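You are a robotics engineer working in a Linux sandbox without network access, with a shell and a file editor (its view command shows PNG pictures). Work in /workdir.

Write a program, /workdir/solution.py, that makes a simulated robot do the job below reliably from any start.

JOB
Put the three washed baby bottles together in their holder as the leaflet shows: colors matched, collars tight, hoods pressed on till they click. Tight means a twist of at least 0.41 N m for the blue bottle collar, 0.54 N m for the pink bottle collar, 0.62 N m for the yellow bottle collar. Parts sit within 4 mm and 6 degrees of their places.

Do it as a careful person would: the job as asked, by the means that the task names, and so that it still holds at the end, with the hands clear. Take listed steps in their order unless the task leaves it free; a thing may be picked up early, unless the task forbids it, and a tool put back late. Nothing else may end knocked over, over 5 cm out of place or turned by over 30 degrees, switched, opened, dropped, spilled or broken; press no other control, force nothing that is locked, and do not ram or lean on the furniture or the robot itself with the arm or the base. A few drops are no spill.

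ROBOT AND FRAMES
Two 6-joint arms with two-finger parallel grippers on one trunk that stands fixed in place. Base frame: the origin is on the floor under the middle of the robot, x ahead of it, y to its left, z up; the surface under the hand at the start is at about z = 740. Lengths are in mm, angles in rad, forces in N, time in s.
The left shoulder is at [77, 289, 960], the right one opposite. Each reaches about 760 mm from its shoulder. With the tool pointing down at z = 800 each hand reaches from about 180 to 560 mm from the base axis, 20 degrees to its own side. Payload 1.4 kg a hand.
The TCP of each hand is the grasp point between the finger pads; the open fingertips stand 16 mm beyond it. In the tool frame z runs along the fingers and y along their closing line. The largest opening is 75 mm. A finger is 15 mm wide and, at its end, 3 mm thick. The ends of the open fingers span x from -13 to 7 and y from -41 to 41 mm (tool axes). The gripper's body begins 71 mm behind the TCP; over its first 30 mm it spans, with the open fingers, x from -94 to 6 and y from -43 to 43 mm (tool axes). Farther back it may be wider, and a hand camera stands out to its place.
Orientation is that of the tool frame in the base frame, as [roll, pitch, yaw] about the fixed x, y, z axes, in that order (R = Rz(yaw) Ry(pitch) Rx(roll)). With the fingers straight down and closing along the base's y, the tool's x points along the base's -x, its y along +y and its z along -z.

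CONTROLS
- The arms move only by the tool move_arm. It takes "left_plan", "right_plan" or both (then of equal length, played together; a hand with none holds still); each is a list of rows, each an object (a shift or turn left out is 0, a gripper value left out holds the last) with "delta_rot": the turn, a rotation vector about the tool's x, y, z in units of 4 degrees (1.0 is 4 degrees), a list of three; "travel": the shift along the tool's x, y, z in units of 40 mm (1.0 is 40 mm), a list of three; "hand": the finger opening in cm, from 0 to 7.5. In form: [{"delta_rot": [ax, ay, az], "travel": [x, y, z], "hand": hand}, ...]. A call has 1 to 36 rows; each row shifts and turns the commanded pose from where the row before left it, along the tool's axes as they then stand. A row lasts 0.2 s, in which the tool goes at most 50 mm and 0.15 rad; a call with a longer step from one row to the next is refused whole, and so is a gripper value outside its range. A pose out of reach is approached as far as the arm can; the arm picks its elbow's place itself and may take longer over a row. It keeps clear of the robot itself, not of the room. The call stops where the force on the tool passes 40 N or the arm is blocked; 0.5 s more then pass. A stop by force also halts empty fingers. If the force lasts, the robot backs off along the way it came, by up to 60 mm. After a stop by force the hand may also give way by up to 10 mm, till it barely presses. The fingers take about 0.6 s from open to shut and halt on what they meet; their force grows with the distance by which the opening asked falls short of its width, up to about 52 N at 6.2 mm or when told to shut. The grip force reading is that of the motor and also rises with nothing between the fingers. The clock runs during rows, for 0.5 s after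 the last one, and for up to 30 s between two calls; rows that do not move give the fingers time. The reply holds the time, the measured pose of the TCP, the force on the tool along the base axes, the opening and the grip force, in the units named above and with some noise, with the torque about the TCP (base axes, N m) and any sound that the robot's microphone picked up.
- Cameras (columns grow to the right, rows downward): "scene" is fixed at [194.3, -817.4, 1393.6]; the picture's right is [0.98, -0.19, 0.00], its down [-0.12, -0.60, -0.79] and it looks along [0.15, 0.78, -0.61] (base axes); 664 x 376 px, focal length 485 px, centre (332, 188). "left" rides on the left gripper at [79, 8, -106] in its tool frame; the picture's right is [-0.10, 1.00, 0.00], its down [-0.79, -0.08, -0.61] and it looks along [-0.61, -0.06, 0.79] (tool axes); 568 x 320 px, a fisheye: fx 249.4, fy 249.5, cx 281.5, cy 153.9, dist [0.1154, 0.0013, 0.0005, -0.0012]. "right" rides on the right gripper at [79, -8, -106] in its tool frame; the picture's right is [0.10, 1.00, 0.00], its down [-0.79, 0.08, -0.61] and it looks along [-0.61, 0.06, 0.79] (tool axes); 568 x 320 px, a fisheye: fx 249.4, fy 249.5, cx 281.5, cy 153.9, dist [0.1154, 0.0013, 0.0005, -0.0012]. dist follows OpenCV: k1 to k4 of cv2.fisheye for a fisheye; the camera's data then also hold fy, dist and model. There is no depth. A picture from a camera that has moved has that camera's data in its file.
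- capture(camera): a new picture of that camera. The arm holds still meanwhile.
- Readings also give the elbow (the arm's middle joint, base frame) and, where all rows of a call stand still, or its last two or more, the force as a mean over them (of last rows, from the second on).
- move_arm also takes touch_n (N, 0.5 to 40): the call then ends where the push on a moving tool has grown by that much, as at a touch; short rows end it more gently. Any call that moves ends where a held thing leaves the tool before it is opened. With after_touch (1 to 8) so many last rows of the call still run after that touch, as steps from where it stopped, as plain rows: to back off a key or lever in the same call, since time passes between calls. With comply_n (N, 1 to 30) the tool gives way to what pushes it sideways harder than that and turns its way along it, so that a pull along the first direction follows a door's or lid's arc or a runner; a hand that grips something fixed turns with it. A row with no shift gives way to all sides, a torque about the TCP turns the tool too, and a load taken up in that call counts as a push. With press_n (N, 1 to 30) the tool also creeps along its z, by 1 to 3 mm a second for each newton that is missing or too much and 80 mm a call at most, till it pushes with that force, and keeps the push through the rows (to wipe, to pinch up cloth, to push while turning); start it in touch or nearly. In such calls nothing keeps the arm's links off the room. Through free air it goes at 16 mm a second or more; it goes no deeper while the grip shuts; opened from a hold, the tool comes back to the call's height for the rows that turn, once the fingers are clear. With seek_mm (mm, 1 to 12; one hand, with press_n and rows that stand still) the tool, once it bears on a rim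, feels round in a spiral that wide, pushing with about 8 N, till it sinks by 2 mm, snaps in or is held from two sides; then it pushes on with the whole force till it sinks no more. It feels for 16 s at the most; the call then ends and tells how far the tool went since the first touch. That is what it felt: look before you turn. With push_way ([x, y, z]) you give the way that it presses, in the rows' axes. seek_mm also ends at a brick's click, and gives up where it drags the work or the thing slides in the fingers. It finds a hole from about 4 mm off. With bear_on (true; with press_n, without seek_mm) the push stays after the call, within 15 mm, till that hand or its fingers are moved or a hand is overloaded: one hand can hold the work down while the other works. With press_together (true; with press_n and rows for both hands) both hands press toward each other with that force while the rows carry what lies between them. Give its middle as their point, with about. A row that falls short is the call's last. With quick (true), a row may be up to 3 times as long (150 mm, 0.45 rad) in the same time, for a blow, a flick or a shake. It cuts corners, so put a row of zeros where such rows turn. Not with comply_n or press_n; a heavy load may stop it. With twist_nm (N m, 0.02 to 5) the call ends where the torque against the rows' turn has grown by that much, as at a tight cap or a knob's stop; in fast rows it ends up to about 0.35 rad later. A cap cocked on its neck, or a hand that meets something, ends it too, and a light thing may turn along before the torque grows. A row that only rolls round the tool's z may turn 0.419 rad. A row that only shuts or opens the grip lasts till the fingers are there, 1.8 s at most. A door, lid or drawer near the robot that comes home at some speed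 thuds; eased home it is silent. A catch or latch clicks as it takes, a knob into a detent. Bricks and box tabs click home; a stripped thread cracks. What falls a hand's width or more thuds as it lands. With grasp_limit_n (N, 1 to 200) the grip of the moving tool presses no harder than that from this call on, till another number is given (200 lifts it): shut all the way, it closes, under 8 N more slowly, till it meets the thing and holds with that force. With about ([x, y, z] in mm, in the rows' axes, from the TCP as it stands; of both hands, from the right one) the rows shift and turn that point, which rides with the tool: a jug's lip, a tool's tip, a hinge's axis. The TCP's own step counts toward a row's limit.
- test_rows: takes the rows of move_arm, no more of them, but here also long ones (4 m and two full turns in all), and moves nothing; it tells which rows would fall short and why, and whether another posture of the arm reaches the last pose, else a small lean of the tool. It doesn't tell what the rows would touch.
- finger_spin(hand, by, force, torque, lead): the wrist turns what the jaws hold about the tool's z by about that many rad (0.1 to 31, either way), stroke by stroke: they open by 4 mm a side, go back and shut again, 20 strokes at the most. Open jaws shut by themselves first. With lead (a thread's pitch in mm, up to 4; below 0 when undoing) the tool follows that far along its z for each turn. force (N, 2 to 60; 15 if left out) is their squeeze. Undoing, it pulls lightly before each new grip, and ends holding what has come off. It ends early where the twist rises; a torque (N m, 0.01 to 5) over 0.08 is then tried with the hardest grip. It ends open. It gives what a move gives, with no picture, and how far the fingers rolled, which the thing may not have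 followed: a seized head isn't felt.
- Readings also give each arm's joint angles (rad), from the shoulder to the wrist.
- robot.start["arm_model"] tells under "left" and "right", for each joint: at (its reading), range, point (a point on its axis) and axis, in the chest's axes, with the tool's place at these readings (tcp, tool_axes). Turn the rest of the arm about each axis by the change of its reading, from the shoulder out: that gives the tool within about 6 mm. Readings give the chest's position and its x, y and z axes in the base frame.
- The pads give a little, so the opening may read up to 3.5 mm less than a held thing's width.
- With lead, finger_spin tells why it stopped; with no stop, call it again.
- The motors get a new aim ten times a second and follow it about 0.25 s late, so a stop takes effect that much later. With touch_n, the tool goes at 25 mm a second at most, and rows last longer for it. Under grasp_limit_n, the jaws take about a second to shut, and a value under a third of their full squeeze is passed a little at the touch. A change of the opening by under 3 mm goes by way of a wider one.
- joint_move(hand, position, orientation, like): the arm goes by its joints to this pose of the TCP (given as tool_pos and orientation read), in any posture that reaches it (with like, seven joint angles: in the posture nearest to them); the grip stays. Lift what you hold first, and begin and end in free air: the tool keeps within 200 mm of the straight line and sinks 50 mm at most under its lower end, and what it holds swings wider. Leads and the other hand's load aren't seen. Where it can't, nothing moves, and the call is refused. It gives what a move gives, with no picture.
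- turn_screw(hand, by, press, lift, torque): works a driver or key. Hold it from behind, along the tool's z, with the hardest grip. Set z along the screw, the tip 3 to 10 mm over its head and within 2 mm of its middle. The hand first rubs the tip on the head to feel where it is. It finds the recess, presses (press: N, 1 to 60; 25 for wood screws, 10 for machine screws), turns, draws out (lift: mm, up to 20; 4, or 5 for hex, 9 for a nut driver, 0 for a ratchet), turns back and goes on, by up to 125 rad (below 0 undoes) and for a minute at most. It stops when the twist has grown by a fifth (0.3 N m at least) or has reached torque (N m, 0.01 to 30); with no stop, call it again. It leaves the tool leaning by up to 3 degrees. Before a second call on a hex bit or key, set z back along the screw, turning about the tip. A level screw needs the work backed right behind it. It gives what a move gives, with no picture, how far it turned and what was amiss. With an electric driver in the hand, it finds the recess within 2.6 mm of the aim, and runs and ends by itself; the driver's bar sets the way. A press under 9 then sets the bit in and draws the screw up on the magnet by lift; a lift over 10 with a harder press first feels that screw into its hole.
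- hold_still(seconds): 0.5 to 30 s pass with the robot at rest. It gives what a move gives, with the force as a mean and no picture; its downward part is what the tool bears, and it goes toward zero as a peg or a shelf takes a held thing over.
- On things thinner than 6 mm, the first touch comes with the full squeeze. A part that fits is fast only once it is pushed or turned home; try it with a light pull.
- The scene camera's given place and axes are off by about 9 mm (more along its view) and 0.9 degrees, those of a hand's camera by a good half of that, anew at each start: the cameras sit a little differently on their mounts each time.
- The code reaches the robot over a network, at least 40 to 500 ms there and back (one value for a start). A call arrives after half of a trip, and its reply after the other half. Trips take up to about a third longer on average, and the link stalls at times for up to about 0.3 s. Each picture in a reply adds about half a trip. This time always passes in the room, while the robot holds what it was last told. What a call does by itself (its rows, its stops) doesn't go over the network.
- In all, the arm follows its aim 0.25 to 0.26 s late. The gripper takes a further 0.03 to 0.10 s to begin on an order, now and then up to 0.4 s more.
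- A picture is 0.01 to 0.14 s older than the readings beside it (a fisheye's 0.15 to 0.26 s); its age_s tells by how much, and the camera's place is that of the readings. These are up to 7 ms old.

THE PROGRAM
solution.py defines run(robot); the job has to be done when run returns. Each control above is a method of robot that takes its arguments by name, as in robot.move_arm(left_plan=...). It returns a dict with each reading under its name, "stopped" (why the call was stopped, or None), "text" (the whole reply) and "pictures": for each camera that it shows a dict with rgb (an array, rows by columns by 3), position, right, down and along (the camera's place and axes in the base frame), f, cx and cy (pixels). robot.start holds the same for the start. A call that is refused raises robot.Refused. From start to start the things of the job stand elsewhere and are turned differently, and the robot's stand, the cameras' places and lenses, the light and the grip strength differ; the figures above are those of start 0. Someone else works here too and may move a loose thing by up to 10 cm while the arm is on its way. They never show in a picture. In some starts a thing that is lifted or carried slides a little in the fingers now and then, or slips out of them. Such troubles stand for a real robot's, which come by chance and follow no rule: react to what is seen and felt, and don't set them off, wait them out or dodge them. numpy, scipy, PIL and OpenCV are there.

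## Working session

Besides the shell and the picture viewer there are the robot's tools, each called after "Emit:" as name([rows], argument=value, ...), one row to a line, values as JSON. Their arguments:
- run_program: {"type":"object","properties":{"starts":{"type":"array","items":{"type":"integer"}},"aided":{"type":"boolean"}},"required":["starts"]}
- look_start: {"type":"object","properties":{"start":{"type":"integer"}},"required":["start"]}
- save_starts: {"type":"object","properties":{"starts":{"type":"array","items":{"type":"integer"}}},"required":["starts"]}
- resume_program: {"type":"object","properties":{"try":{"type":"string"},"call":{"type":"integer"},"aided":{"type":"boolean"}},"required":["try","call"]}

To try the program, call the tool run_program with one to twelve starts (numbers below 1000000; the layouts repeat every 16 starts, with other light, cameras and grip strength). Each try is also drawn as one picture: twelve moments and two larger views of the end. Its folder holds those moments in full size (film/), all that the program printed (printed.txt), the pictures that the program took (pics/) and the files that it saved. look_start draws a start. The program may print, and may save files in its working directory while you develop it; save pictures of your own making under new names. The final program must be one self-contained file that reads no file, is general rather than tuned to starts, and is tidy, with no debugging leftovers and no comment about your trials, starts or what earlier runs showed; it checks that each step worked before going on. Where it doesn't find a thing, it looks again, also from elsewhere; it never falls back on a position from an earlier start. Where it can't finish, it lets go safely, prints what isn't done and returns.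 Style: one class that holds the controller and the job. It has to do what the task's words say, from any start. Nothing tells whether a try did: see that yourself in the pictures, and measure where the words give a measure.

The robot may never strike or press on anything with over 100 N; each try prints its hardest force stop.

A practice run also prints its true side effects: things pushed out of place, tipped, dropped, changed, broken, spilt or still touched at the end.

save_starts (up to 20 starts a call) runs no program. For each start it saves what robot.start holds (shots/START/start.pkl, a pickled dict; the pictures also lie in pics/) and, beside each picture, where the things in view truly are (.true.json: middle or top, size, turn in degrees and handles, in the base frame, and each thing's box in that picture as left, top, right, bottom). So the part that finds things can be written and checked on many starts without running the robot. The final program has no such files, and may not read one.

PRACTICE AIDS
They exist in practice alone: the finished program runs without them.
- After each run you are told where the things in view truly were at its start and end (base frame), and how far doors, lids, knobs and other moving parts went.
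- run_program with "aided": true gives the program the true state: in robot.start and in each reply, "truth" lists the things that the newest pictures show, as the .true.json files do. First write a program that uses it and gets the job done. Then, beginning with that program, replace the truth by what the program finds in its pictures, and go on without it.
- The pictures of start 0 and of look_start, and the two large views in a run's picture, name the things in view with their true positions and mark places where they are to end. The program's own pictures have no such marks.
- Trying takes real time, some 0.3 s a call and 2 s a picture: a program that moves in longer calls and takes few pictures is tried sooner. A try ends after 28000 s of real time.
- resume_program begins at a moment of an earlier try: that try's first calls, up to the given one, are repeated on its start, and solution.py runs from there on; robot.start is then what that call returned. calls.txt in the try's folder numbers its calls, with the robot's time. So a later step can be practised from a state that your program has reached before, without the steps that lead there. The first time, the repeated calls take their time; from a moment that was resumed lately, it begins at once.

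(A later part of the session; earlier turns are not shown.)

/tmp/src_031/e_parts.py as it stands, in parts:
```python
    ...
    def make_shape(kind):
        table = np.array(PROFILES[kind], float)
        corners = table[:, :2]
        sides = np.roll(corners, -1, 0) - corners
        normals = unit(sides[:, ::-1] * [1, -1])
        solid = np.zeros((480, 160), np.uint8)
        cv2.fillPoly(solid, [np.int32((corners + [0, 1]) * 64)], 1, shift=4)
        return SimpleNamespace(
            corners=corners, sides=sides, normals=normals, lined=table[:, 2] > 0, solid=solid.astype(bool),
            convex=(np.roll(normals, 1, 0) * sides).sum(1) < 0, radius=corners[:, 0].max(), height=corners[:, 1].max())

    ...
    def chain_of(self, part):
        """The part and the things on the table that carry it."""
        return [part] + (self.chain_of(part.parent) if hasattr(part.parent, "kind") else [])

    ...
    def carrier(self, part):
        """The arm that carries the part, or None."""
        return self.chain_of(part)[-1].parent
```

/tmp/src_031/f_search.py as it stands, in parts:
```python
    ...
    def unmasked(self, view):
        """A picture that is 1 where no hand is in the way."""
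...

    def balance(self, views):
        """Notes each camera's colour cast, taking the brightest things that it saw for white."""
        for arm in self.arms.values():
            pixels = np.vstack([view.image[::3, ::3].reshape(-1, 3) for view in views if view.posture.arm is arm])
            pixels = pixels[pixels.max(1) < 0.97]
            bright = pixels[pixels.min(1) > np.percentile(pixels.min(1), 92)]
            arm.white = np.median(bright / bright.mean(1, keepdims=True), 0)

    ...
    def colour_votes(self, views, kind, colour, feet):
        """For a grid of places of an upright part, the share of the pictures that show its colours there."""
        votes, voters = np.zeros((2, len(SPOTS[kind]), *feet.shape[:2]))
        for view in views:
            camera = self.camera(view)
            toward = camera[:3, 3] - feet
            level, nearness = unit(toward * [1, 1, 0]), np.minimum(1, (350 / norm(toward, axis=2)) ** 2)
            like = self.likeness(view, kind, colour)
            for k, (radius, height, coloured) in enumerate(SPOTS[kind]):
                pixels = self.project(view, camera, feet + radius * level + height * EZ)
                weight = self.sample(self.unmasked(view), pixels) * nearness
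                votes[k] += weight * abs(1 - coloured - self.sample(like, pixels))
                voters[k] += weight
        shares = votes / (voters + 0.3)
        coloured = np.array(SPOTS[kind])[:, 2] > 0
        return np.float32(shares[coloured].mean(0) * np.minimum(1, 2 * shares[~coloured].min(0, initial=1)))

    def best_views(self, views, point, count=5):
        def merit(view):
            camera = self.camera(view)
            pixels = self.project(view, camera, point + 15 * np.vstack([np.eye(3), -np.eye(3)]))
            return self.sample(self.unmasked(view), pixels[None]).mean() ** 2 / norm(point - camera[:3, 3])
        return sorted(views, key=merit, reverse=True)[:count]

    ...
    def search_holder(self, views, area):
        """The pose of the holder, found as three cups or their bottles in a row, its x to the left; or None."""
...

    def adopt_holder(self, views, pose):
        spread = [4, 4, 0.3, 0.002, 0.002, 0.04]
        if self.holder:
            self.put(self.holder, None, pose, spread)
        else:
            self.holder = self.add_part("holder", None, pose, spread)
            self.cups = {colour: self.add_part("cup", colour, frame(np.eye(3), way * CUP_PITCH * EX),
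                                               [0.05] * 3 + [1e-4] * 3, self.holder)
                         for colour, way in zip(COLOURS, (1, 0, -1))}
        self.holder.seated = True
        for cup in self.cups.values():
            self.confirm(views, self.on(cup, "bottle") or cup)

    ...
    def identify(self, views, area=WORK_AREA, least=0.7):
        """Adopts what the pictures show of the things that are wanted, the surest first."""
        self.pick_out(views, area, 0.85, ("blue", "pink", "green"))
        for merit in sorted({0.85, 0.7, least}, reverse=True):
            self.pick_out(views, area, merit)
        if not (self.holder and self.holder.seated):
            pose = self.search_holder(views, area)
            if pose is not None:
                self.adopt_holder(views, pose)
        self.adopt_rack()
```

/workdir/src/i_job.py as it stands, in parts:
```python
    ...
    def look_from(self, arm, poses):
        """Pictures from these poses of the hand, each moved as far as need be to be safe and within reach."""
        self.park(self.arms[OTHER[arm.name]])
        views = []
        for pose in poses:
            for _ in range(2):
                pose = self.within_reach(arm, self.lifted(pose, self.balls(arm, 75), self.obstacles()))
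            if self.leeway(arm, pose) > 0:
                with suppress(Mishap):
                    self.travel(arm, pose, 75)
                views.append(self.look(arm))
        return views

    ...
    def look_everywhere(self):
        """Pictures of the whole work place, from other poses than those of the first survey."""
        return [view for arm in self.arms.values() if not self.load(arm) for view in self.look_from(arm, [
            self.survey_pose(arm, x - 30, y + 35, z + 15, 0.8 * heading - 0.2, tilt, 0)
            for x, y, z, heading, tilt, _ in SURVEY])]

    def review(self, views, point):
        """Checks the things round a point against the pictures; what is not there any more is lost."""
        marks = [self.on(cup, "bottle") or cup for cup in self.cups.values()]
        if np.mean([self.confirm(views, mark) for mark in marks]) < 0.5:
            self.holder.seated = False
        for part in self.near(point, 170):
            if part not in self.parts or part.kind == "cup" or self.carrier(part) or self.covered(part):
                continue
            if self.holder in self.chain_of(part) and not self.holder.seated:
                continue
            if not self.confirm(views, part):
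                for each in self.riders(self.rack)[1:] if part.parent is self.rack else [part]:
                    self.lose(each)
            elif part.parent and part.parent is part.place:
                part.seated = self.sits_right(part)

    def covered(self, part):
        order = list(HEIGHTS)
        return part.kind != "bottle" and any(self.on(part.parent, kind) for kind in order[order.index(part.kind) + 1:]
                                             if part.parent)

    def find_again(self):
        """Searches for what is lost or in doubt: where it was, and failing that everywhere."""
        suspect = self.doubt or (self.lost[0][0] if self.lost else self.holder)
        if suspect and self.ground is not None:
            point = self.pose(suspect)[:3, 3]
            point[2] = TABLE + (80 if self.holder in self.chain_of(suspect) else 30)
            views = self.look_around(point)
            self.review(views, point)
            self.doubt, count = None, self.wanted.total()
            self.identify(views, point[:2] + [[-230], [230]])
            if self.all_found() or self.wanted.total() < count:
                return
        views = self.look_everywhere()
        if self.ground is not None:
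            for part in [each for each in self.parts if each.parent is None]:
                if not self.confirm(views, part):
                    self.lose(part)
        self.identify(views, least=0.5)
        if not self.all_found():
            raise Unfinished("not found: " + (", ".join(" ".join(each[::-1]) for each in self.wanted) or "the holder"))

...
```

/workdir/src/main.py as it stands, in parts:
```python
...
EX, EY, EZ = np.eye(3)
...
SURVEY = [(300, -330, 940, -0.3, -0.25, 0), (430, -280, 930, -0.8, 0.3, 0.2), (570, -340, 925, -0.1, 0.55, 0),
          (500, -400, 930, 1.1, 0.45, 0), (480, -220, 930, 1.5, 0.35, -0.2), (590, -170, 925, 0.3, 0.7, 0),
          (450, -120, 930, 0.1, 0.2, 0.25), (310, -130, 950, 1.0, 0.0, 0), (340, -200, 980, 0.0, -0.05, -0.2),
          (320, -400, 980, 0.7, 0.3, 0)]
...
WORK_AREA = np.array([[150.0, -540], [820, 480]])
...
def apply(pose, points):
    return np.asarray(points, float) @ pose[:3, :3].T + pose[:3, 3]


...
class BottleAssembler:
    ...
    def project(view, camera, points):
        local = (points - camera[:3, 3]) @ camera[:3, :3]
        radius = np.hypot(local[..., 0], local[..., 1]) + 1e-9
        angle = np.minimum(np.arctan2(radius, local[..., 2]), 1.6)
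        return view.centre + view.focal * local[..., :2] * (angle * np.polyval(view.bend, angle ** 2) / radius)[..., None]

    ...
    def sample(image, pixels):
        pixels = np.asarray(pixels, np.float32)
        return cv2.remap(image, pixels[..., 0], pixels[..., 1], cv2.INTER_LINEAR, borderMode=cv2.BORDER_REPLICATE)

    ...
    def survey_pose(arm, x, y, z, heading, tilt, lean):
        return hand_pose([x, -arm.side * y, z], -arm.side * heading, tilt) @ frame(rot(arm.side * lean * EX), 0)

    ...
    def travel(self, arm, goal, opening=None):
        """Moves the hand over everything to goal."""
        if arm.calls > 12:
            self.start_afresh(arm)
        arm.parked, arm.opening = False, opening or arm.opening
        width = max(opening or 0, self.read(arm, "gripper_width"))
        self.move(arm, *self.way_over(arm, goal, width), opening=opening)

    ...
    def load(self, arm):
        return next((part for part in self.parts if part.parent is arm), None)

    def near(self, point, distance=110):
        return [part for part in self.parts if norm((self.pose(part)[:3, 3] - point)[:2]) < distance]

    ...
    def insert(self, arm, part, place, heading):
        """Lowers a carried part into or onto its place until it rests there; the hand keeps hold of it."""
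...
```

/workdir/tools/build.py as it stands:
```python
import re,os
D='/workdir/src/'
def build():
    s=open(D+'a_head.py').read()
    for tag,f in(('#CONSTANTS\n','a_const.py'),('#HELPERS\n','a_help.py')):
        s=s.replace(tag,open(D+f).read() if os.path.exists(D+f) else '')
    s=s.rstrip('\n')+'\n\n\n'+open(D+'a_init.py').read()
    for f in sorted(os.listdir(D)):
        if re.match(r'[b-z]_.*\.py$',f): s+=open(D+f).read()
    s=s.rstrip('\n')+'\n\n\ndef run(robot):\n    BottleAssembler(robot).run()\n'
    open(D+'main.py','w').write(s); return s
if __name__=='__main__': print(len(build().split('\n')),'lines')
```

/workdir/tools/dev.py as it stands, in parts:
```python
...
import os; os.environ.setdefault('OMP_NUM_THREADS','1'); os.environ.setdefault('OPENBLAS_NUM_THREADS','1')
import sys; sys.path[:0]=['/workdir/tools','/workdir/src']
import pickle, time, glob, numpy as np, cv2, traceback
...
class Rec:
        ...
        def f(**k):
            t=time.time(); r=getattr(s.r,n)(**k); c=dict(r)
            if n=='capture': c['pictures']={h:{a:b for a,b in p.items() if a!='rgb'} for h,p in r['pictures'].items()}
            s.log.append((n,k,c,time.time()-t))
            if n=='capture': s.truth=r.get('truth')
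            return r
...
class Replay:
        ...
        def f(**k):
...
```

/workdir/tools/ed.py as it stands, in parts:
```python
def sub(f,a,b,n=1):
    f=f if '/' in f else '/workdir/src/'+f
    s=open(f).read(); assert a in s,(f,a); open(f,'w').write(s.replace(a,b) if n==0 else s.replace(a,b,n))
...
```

View /workdir/view/a.png

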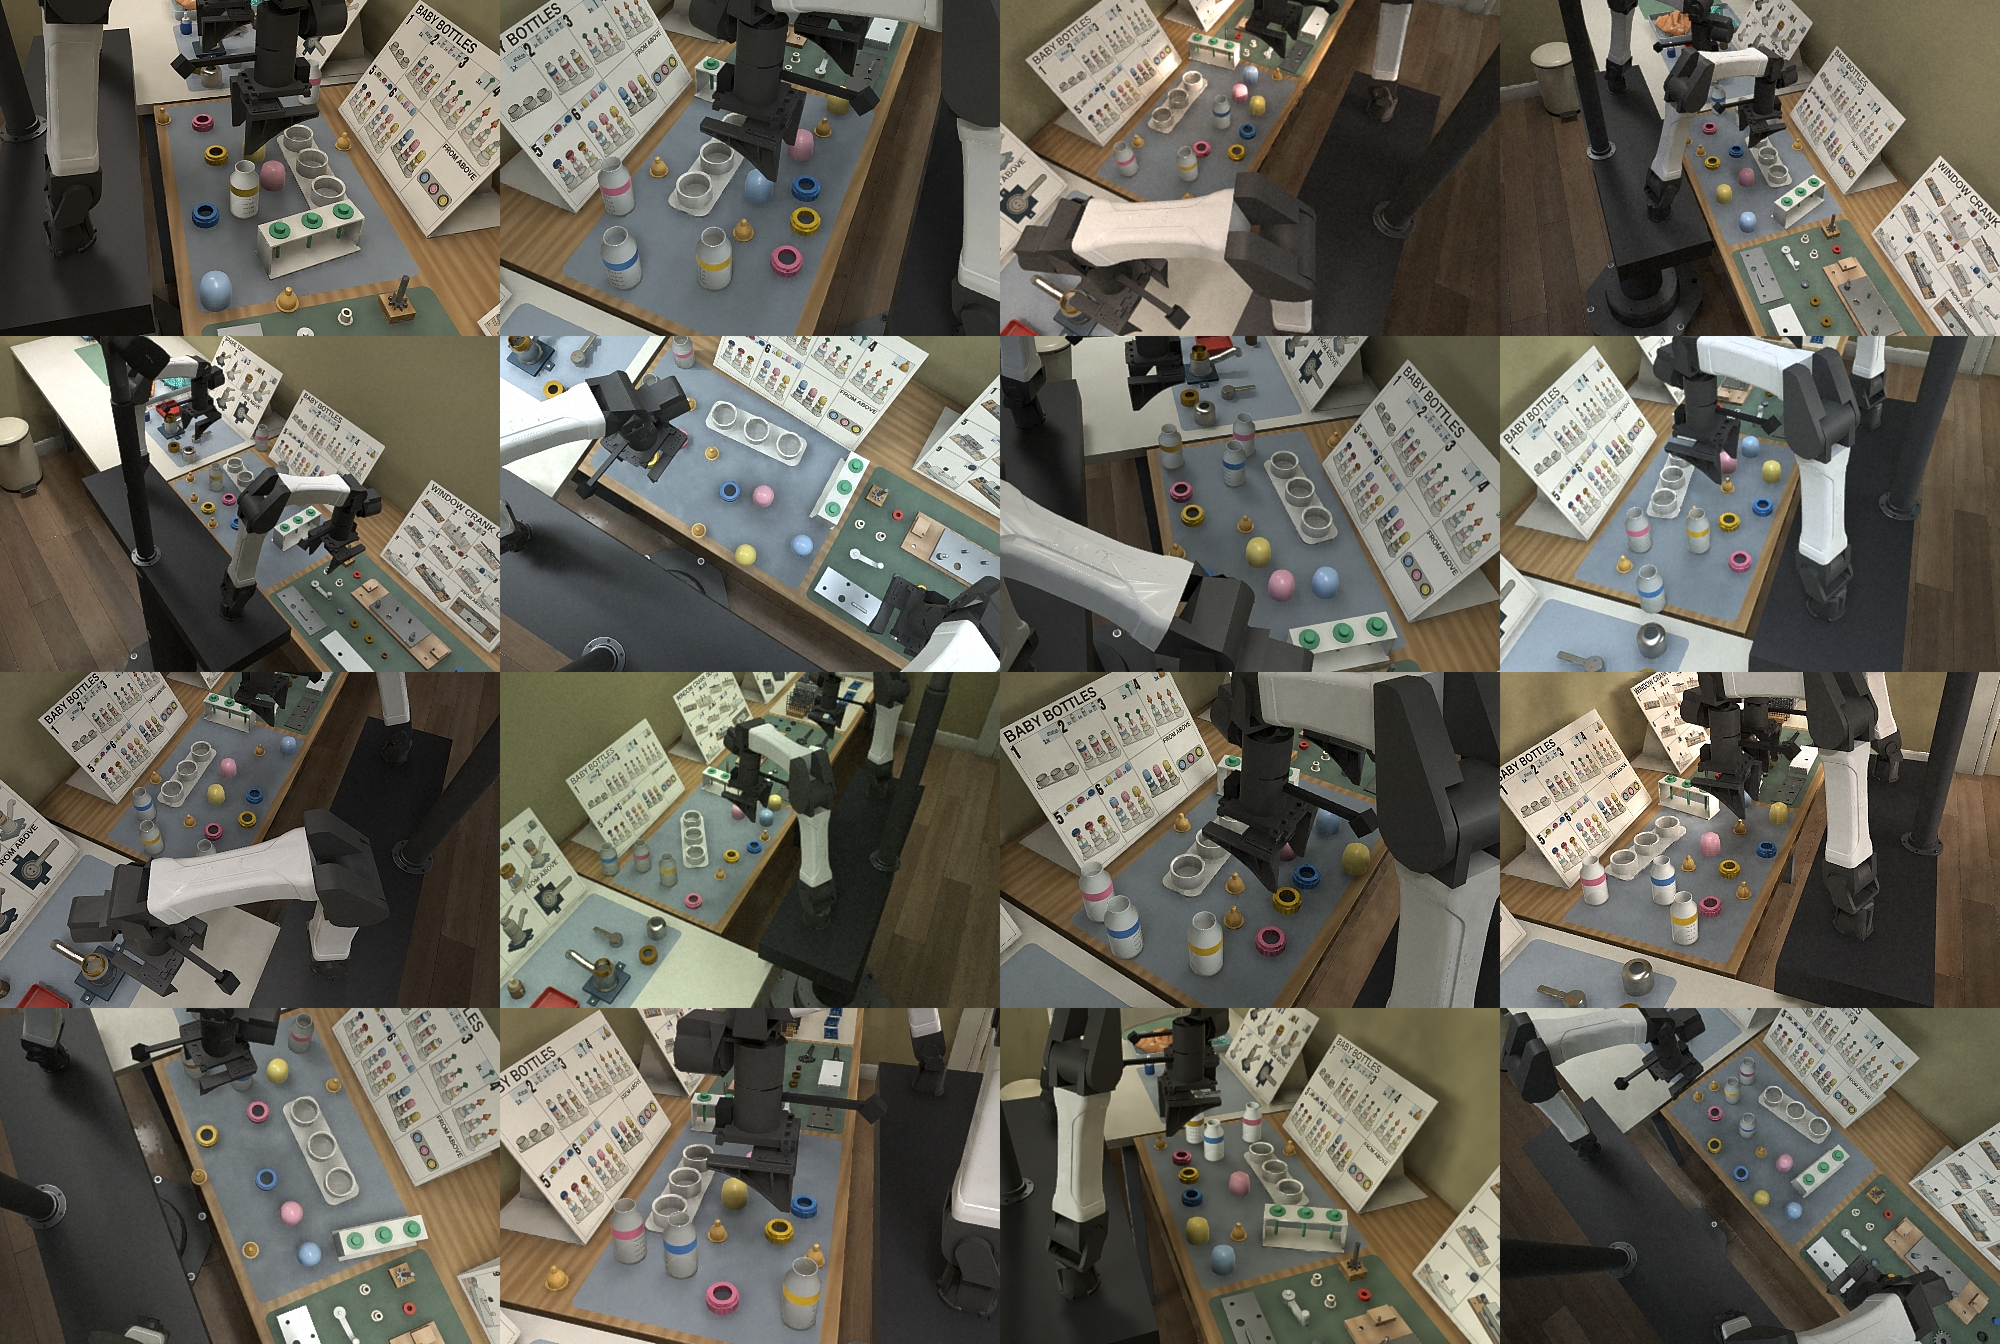

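```bash
cd /workdir; export PYTHONWARNINGS=ignore; cp -r src keep/src_034; python - <<'E'
import sys; sys.path.insert(0,'/workdir/tools')
from ed import *
F='f_search.py'
sub(F,'''    def balance(self, views):''','''    def depth(self, view):
        """A picture of how far off the known parts are."""
        known = [part for part in self.parts if self.holder not in self.chain_of(part) or self.holder.seated]
        if getattr(view, "known", None) != known:
            view.known, view.depth = known, np.full(view.image.shape[:2], 1e4, np.float32)
            camera = self.camera(view)
            hulls = [apply(self.pose(part, view), part.shape.hull) - camera[:3, 3] for part in known]
            for distance, hull in sorted(((norm(hull.mean(0)), hull) for hull in hulls), key=lambda each: -each[0]):
                if (hull @ camera[:3, 2]).min() > 0:
                    pixels = self.project(view, camera, hull + camera[:3, 3])
                    cv2.fillConvexPoly(view.depth, cv2.convexHull(np.int32(pixels.round())), distance)
        return view.depth

    def freely_seen(self, view, camera, points):
        """The pixels of a grid of points, and from 0 to 1 how free of hands and known parts the sight of each is."""
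        pixels = self.project(view, camera, points)
        hidden = self.sample(self.depth(view), pixels) + 35 < norm(points - camera[:3, 3], axis=-1)
        return pixels, self.sample(self.unmasked(view), pixels) * np.where(hidden, 0.05, 1)

    def balance(self, views):''')
sub(F,'''                pixels = self.project(view, camera, feet + radius * level + height * EZ)
                weight = self.sample(self.unmasked(view), pixels) * nearness
                votes[k] += weight * abs(1 - coloured - self.sample(like, pixels))
                voters[k] += weight''','''                pixels, free = self.freely_seen(view, camera, feet + radius * level + height * EZ)
                votes[k] += free * nearness * abs(1 - coloured - self.sample(like, pixels))
                voters[k] += free * nearness''')
sub(F,'''            pixels = self.project(view, camera, point + 15 * np.vstack([np.eye(3), -np.eye(3)]))
            return self.sample(self.unmasked(view), pixels[None]).mean() ** 2 / norm(point - camera[:3, 3])''','''            free = self.freely_seen(view, camera, point + 15 * np.array([np.eye(3), -np.eye(3)]))[1]
            return free.mean() ** 2 / norm(point - camera[:3, 3])''')
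sub(F,'''    def adopt_holder(self, views, pose):
        spread = [4, 4, 0.3, 0.002, 0.002, 0.04]
        if self.holder:''','''    def adopt_holder(self, views, area):
        """Searches for the holder, unless its place is known, and takes it into the filter."""
        pose = None if self.holder and self.holder.seated else self.search_holder(views, area)
        if pose is None:
            return
        spread = [4, 4, 0.3, 0.002, 0.002, 0.04]
        if self.holder:''')
sub(F,'''        if not (self.holder and self.holder.seated):
            pose = self.search_holder(views, area)
            if pose is not None:
                self.adopt_holder(views, pose)
''','''        self.adopt_holder(views, area)
''')
sub('e_parts.py','''        return SimpleNamespace(
            corners=corners, sides=sides, normals=normals, lined=table[:, 2] > 0, solid=solid.astype(bool),
''','''        hull = np.array([(radius * np.cos(angle), radius * np.sin(angle), height)
                         for radius, height in corners for angle in np.arange(12) * np.pi / 6])
        return SimpleNamespace(
            corners=corners, sides=sides, normals=normals, lined=table[:, 2] > 0, solid=solid.astype(bool), hull=hull,
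''')
J='i_job.py'
sub(J,'self.travel(arm, pose, 75)','self.travel(arm, pose, None if self.load(arm) else 75)')
sub(J,'for arm in self.arms.values() if not self.load(arm) for view in self.look_from','for arm in self.arms.values() for view in self.look_from')
sub(J,'''            self.holder.seated = False
        for part in self.near(point, 170):
            if part not in self.parts or part.kind == "cup" or self.carrier(part) or self.covered(part):
                continue
            if self.holder in self.chain_of(part) and not self.holder.seated:
                continue
''','''            self.holder.seated = False
        self.adopt_holder(views, self.pose(self.holder)[:2, 3] + [[-230], [230]])
        for part in self.near(point, 170) if self.holder.seated else ():
            if part not in self.parts or part.kind == "cup" or self.carrier(part) or self.covered(part):
                continue
''')
sub(J,'''        if self.ground is not None:
            for part in [each''','''        if self.ground is not None:
            self.adopt_holder(views, WORK_AREA)
            for part in [each''')
E
python tools/build.py; cat >> tools/dev.py <<'E'
def upgrade(a):
    """brings a pickled controller up to the present source"""
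    import main
    a.shapes={k:a.make_shape(k) for k in main.PROFILES}
    for p in a.parts+[q for st in a.lost for q in st]: p.shape=a.shapes[p.kind]
    return a
E
cat > /tmp/rp.py <<'E'
import sys; sys.path.insert(0,'/workdir/tools')
from probe import *
for force in (0,1):
    a=upgrade(pickle.load(open('runs/034_start1/state171.pkl','rb'))); R=Replay('runs/034_start1',171); a.robot=R; a.quiet=True; a.base_call=0
    con=a.confirm
    def confirm(views,part):
        mid=apply(a.pose(part),EZ*part.shape.height/2); V=a.best_views(views,mid)
        r=con(views,part) and not (force and part.kind=='nipple' and a.pose(part)[0,3]>600); print('  confirm',part.colour,part.kind,a.pose(part)[:3,3].round(),r,[None if v.seen.get(id(part)) is None else round(float(v.seen[id(part)]),2) for v in V]); return r
    a.confirm=confirm
    idf=a.identify; ad=a.adopt; a.adopt=lambda f:(print('adopt',f.kind,f.pose[:3,3],f.merit,f.votes),ad(f))
    def identify(views,*x,**k):
        print('identify',len(views),dict(a.wanted),a.holder.seated); idf(views,*x,**k); print('   ->',dict(a.wanted),a.holder.seated,a.pose(a.holder)[:3,3]); a.V=views
    a.identify=identify
    le=a.look_everywhere; a.look_everywhere=lambda:a.look_from(a.arms['right'],[a.survey_pose(a.arms['right'], x - 30, y + 35, z + 15, 0.8 * heading - 0.2, tilt, 0) for x, y, z, heading, tilt, _ in SURVEY])
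    try: a.find_again()
    except (Unfinished,R.End) as e: print(e)
E
python /tmp/rp.py; mkdir -p /tmp/oldworld; cp /tmp/world[0-9].pkl /tmp/world1[0-5].pkl /tmp/oldworld/; (python tools/world.py 0 1 2 3 4 5 6 7 > /tmp/w1.txt 2>&1 &); python tools/world.py 8 9 10 11 12 13 14 15 > /tmp/w2.txt 2>&1; sleep 15; cat /tmp/w1.txt /tmp/w2.txt
```

```text
1820 lines
0 cpu 4 42 {} True min merit 0.87 gauge [-2.12 -1.31 -0.03] max [1.62 0.98 0.29]
1 cpu 4 41 {} True min merit 0.85 gauge [-2.46  1.86  0.01] max [1.71 1.47 0.26]
2 cpu 3 44 {} True min merit 0.86 gauge [-2.29  0.36 -0.02] max [1.55 1.05 0.38]
3 cpu 4 46 {} True min merit 0.86 gauge [-1.41  1.13 -0.03] max [1.01 1.33 0.31]
4 cpu 5 46 {} True min merit 0.88 gauge [-3.47 -1.06 -0.04] max [1.25 1.72 0.44]
5 cpu 4 42 {} True min merit 0.85 gauge [-4.12 -4.18 -0.02] max [0.65 1.69 0.35]
6 cpu 4 52 {('nipple', 'amber'): 1} True min merit 0.87 gauge [-4.48 -1.77 -0.04] max [1.11 1.43 0.33]
7 cpu 4 39 {} True min merit 0.90 gauge [-0.68 -1.61 -0.01] max [1.57 0.72 0.3 ]
8 cpu 5 41 {} True min merit 0.87 gauge [-1.43  1.69 -0.02] max [0.98 1.34 0.29]
9 cpu 4 43 {} True min merit 0.80 gauge [-3.11  4.33 -0.02] max [1.71 1.69 0.23]
10 cpu 4 40 {} True min merit 0.87 gauge [-2.55  1.36  0.01] max [0.75 0.94 0.2 ]
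11 cpu 4 45 {} True min merit 0.91 gauge [-2.06 -2.56 -0.03] max [1.94 1.34 0.36]
12 cpu 4 43 {} True min merit 0.86 gauge [-1.43  3.36 -0.01] max [2.16 1.53 0.56]
13 cpu 5 42 {} True min merit 0.87 gauge [-1.88  0.77 -0.01] max [0.89 0.82 0.23]
14 cpu 4 41 {} True min merit 0.87 gauge [-1.94  2.71 -0.01] max [1.44 1.18 0.26]
15 cpu 5 45 {} True min merit 0.93 gauge [-1.3   1.36 -0.03] max [1.31 0.75 0.5 ]Traceback (most recent call last):
  File "/tmp/rp.py", line 15, in <module>
    try: a.find_again()
         ~~~~~~~~~~~~^^
  File "/workdir/tools/traced.py", line 40, in f
    s.note('call',name=name,what=d); r=getattr(BottleAssembler,name)(s,*a,**k)
                                       ~~~~~~~~~~~~~~~~~~~~~~~~~~~~~^^^^^^^^^^
  File "/workdir/src/main.py", line 1673, in find_again
    self.review(views, point)
    ~~~~~~~~~~~^^^^^^^^^^^^^^
  File "/workdir/src/main.py", line 1649, in review
    if np.mean([self.confirm(views, mark) for mark in marks]) < 0.5:
                ~~~~~~~~~~~~^^^^^^^^^^^^^
  File "/tmp/rp.py", line 7, in confirm
    mid=apply(a.pose(part),EZ*part.shape.height/2); V=a.best_views(views,mid)
                                                      ~~~~~~~~~~~~^^^^^^^^^^^
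  File "/workdir/src/main.py", line 972, in best_views
    return sorted(views, key=merit, reverse=True)[:count]
           ~~~~~~^^^^^^^^^^^^^^^^^^^^^^^^^^^^^^^^
  File "/workdir/src/main.py", line 970, in merit
    free = self.freely_seen(view, camera, point + 15 * np.array([np.eye(3), -np.eye(3)]))[1]
           ~~~~~~~~~~~~~~~~^^^^^^^^^^^^^^^^^^^^^^^^^^^^^^^^^^^^^^^^^^^^^^^^^^^^^^^^^^^^^^
  File "/workdir/src/main.py", line 919, in freely_seen
    hidden = self.sample(self.depth(view), pixels) + 35 < norm(points - camera[:3, 3], axis=-1)
                         ~~~~~~~~~~^^^^^^
TypeError: 'int' object is not callable
```

```bash
cd /workdir; cat tools/traced.py; cat /tmp/rp.py; wc -l src/*.py
```

```text
from dev import *
from main import *
import main
main.MOST_MISHAPS=7
class Traced(BottleAssembler):
    events=None; base_call=0; depth=0; quiet=False
    def n(s): return s.base_call+len(s.robot.log)
    def note(s,tag,**k):
        if s.events is None: s.events=[]
        s.events.append(dict(k,tag=tag,call=s.n(),t=s.reading['time_s']))
    def snap(s): return dict(parts=[(p.kind,p.colour,s.pose(p),getattr(p.parent,'kind',getattr(p.parent,'name',None))) for p in s.parts],tools={h:s.tool(a) for h,a in s.arms.items()})
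    def sight(s,view,part):
        m=super().sight(view,part); view.__dict__.setdefault('seen',{})[id(part)]=m; return m
    def look(s,arm,*a):
        v=super().look(arm,*a); s.last=v; v.call=s.n(); v.pic=sum(e[0]=='capture' for e in s.robot.log)-1; return v
    def inspect(s,arm,needed,others=(),unsteady=2):
        n=s.n()
        try: return super().inspect(arm,needed,others,unsteady)
        finally:
          if s.n()>n:
            v=s.last; s.note('inspect',who=sys._getframe(2 if sys._getframe(1).f_code.co_name=='check' else 1).f_code.co_name,hand=arm.name,needed=[s.parts.index(q) for q in needed],seen={i:v.seen[id(p)] for i,p in enumerate(s.parts) if id(p) in getattr(v,'seen',{})},truth=s.robot.truth,pic=v.pic,camera=s.camera(v),openings=v.openings,**s.snap())
    def move_hands(s,goals,**k):
        try: super().move_hands(goals,**k)
        finally:
          last=lambda h,g:([s.tool(s.arms[h])]+[x for x in g if not np.isscalar(x)])[-1]
          s.note('move',who=(['?']+[f.name for f in traceback.extract_stack() if f.filename.endswith('main.py') and f.name!='move'])[-1],push=max([0]+[x for g in goals.values() for x in g if np.isscalar(x)]),
               **{h:dict(miss=(s.tool(s.arms[h])-last(h,g))[:3,3],lead=s.joints(s.arms[h],s.arms[h].aim)-s.arms[h].q,q=s.arms[h].q,play=s.arms[h].play,load=s.load(s.arms[h]) and (s.load(s.arms[h]).kind,s.load(s.arms[h]).colour,s.pose(s.load(s.arms[h])),h)) for h,g in goals.items()},truth=s.reading.get('truth'))
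    def checkpoint(s):
        if s.quiet or s.n()==getattr(s,'saved',0): return
        s.saved=s.n()
        r,e,l=s.robot,s.events,s.__dict__.pop('last',None); n=s.n(); s.robot=s.events=None
        try: pickle.dump(s,open(f'state{n}.pkl','wb'))
        finally: s.robot,s.events=r,e
        s.dump()
    def dump(s): s.robot.save(); pickle.dump(s.events,open('events.pkl','wb'))
def _wrap(name,save):
    def f(s,*a,**k):
        if save: s.checkpoint()
        d=' '.join(f'{x.colour} {x.kind}' if hasattr(x,'kind') else x.name if hasattr(x,'mount') else '%s %.2f %s take %.2f give %.2f ease %.2f'%(*x.way,x.take,x.give,x.ease) if hasattr(x,'give') else '%.2f'%x if isinstance(x,float) else x if isinstance(x,str) else '' for x in a)
        s.note('call',name=name,what=d); r=getattr(BottleAssembler,name)(s,*a,**k)
        s.note('done',name=name,result=r if isinstance(r,(float,str,bool)) else None); return r
    setattr(Traced,name,f)
for name in('fetch','insert','press_again','set_down','run_down','tighten','twist','press_home','close_on','find_again','get_clear','check_all','lose','next_step','set_upright','look_everywhere'):
    if hasattr(BottleAssembler,name): _wrap(name,name=='next_step')
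def finish(a):
    try: a.work()
    except (Mishap,Unfinished) as e: main.print('Stopped: %s'%e)
    a.stand_down(); main.print(str(a.left_to_do()))
Traced.finish=finish
def go(robot,resume=None,entry='run'):
    R=Rec(robot); t=time.time()
    if resume:
        a=pickle.load(open(resume,'rb')); a.robot=R; a.base_call=int(resume.split('state')[-1][:-4])
    else: a=Traced(R)
    main.print=lambda t:(a.note('say',text=t),print(a.n(),t))
    try: getattr(a,entry)()
    except Exception as e: a.note('crash',text=traceback.format_exc()); print('CRASH',repr(e),[(f.name,f.lineno) for f in traceback.extract_tb(e.__traceback__) if 'main' in f.filename][-3:]); a.checkpoint()
    finally: a.dump(); print('calls',a.n(),'real %.0f cpu %.0f'%(time.time()-t,time.process_time()))
import sys; sys.path.insert(0,'/workdir/tools')
from probe import *
for force in (0,1):
    a=upgrade(pickle.load(open('runs/034_start1/state171.pkl','rb'))); R=Replay('runs/034_start1',171); a.robot=R; a.quiet=True; a.base_call=0
    con=a.confirm
    def confirm(views,part):
        mid=apply(a.pose(part),EZ*part.shape.height/2); V=a.best_views(views,mid)
        r=con(views,part) and not (force and part.kind=='nipple' and a.pose(part)[0,3]>600); print('  confirm',part.colour,part.kind,a.pose(part)[:3,3].round(),r,[None if v.seen.get(id(part)) is None else round(float(v.seen[id(part)]),2) for v in V]); return r
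    a.confirm=confirm
    idf=a.identify; ad=a.adopt; a.adopt=lambda f:(print('adopt',f.kind,f.pose[:3,3],f.merit,f.votes),ad(f))
    def identify(views,*x,**k):
        print('identify',len(views),dict(a.wanted),a.holder.seated); idf(views,*x,**k); print('   ->',dict(a.wanted),a.holder.seated,a.pose(a.holder)[:3,3]); a.V=views
    a.identify=identify
    le=a.look_everywhere; a.look_everywhere=lambda:a.look_from(a.arms['right'],[a.survey_pose(a.arms['right'], x - 30, y + 35, z + 15, 0.8 * heading - 0.2, tilt, 0) for x, y, z, heading, tilt, _ in SURVEY])
    try: a.find_again()
    except (Unfinished,R.End) as e: print(e)
    80 src/a_const.py
   130 src/a_head.py
    50 src/a_init.py
   114 src/b_kin.py
   135 src/c_motion.py
   133 src/d_pictures.py
   248 src/e_parts.py
   224 src/f_search.py
   168 src/g_plan.py
   307 src/h_handle.py
   228 src/i_job.py
  1819 src/main.py
  3636 total
```

```bash
cd /workdir; export PYTHONWARNINGS=ignore; sed -i 's/events=None; base_call=0; depth=0; quiet=False/events=None; base_call=0; quiet=False/' tools/traced.py; grep -n "depth" tools/*.py | head; python tools/build.py; time python /tmp/rp.py 2>&1 | tail -80
```

```text
1820 lines
  confirm blue bottle [494. 184. 746.] False [-0.06, 0.12, 0.08]
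  confirm pink bottle [492.  97. 747.] False [0.03, 0.02, 0.11]
  confirm yellow bottle [491.   9. 747.] False [0.2, 0.23, None]
  confirm blue bottle [514. 139. 747.] True [1.1, 0.95, 0.71]
  confirm pink bottle [512.  51. 747.] True [0.8, 0.78, 1.15]
  confirm yellow bottle [510. -37. 747.] True [0.73, None, 1.33]
  confirm blue bottle [514. 139. 747.] True [1.11, 0.97, 0.81]
  confirm amber nipple [605. 111. 740.] True [0.93, None, None]
  confirm amber nipple [406. 177. 740.] True [1.07, 1.15, None]
  confirm blue hood [416.  84. 740.] True [0.79, None, None]
  confirm pink bottle [512.  51. 747.] True [1.0, 0.83, 1.16]
  confirm green vent [514. 140. 789.] True [1.3, 0.93, 0.77]
  confirm green vent [511.  51. 789.] True [1.1, 1.33, 0.96]
identify 3 {} True
   -> {} True [512.37  51.02 740.06]
  confirm blue bottle [494. 184. 746.] False [-0.06, 0.12, 0.08]
  confirm pink bottle [492.  97. 747.] False [0.03, 0.02, 0.11]
  confirm yellow bottle [491.   9. 747.] False [0.2, 0.23, None]
  confirm blue bottle [514. 139. 747.] True [1.1, 0.95, 0.71]
  confirm pink bottle [512.  51. 747.] True [0.8, 0.78, 1.15]
  confirm yellow bottle [510. -37. 747.] True [0.73, None, 1.33]
  confirm blue bottle [514. 139. 747.] True [1.11, 0.97, 0.81]
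  confirm amber nipple [605. 111. 740.] False [0.93, None, None]
  confirm amber nipple [406. 177. 740.] True [1.07, 1.15, None]
  confirm blue hood [416.  84. 740.] True [0.79, None, None]
  confirm pink bottle [512.  51. 747.] True [1.0, 0.83, 1.16]
  confirm green vent [514. 140. 789.] True [1.3, 0.93, 0.77]
  confirm green vent [511.  51. 789.] True [1.1, 1.33, 0.96]
identify 3 {('nipple', 'amber'): 1} True
adopt nipple [605.33 110.73 738.78] 0.8087169634672015 0.2960368
   -> {} True [512.45  51.06 740.07]
real	0m9.468s
user	0m9.038s
sys	0m0.176s
```

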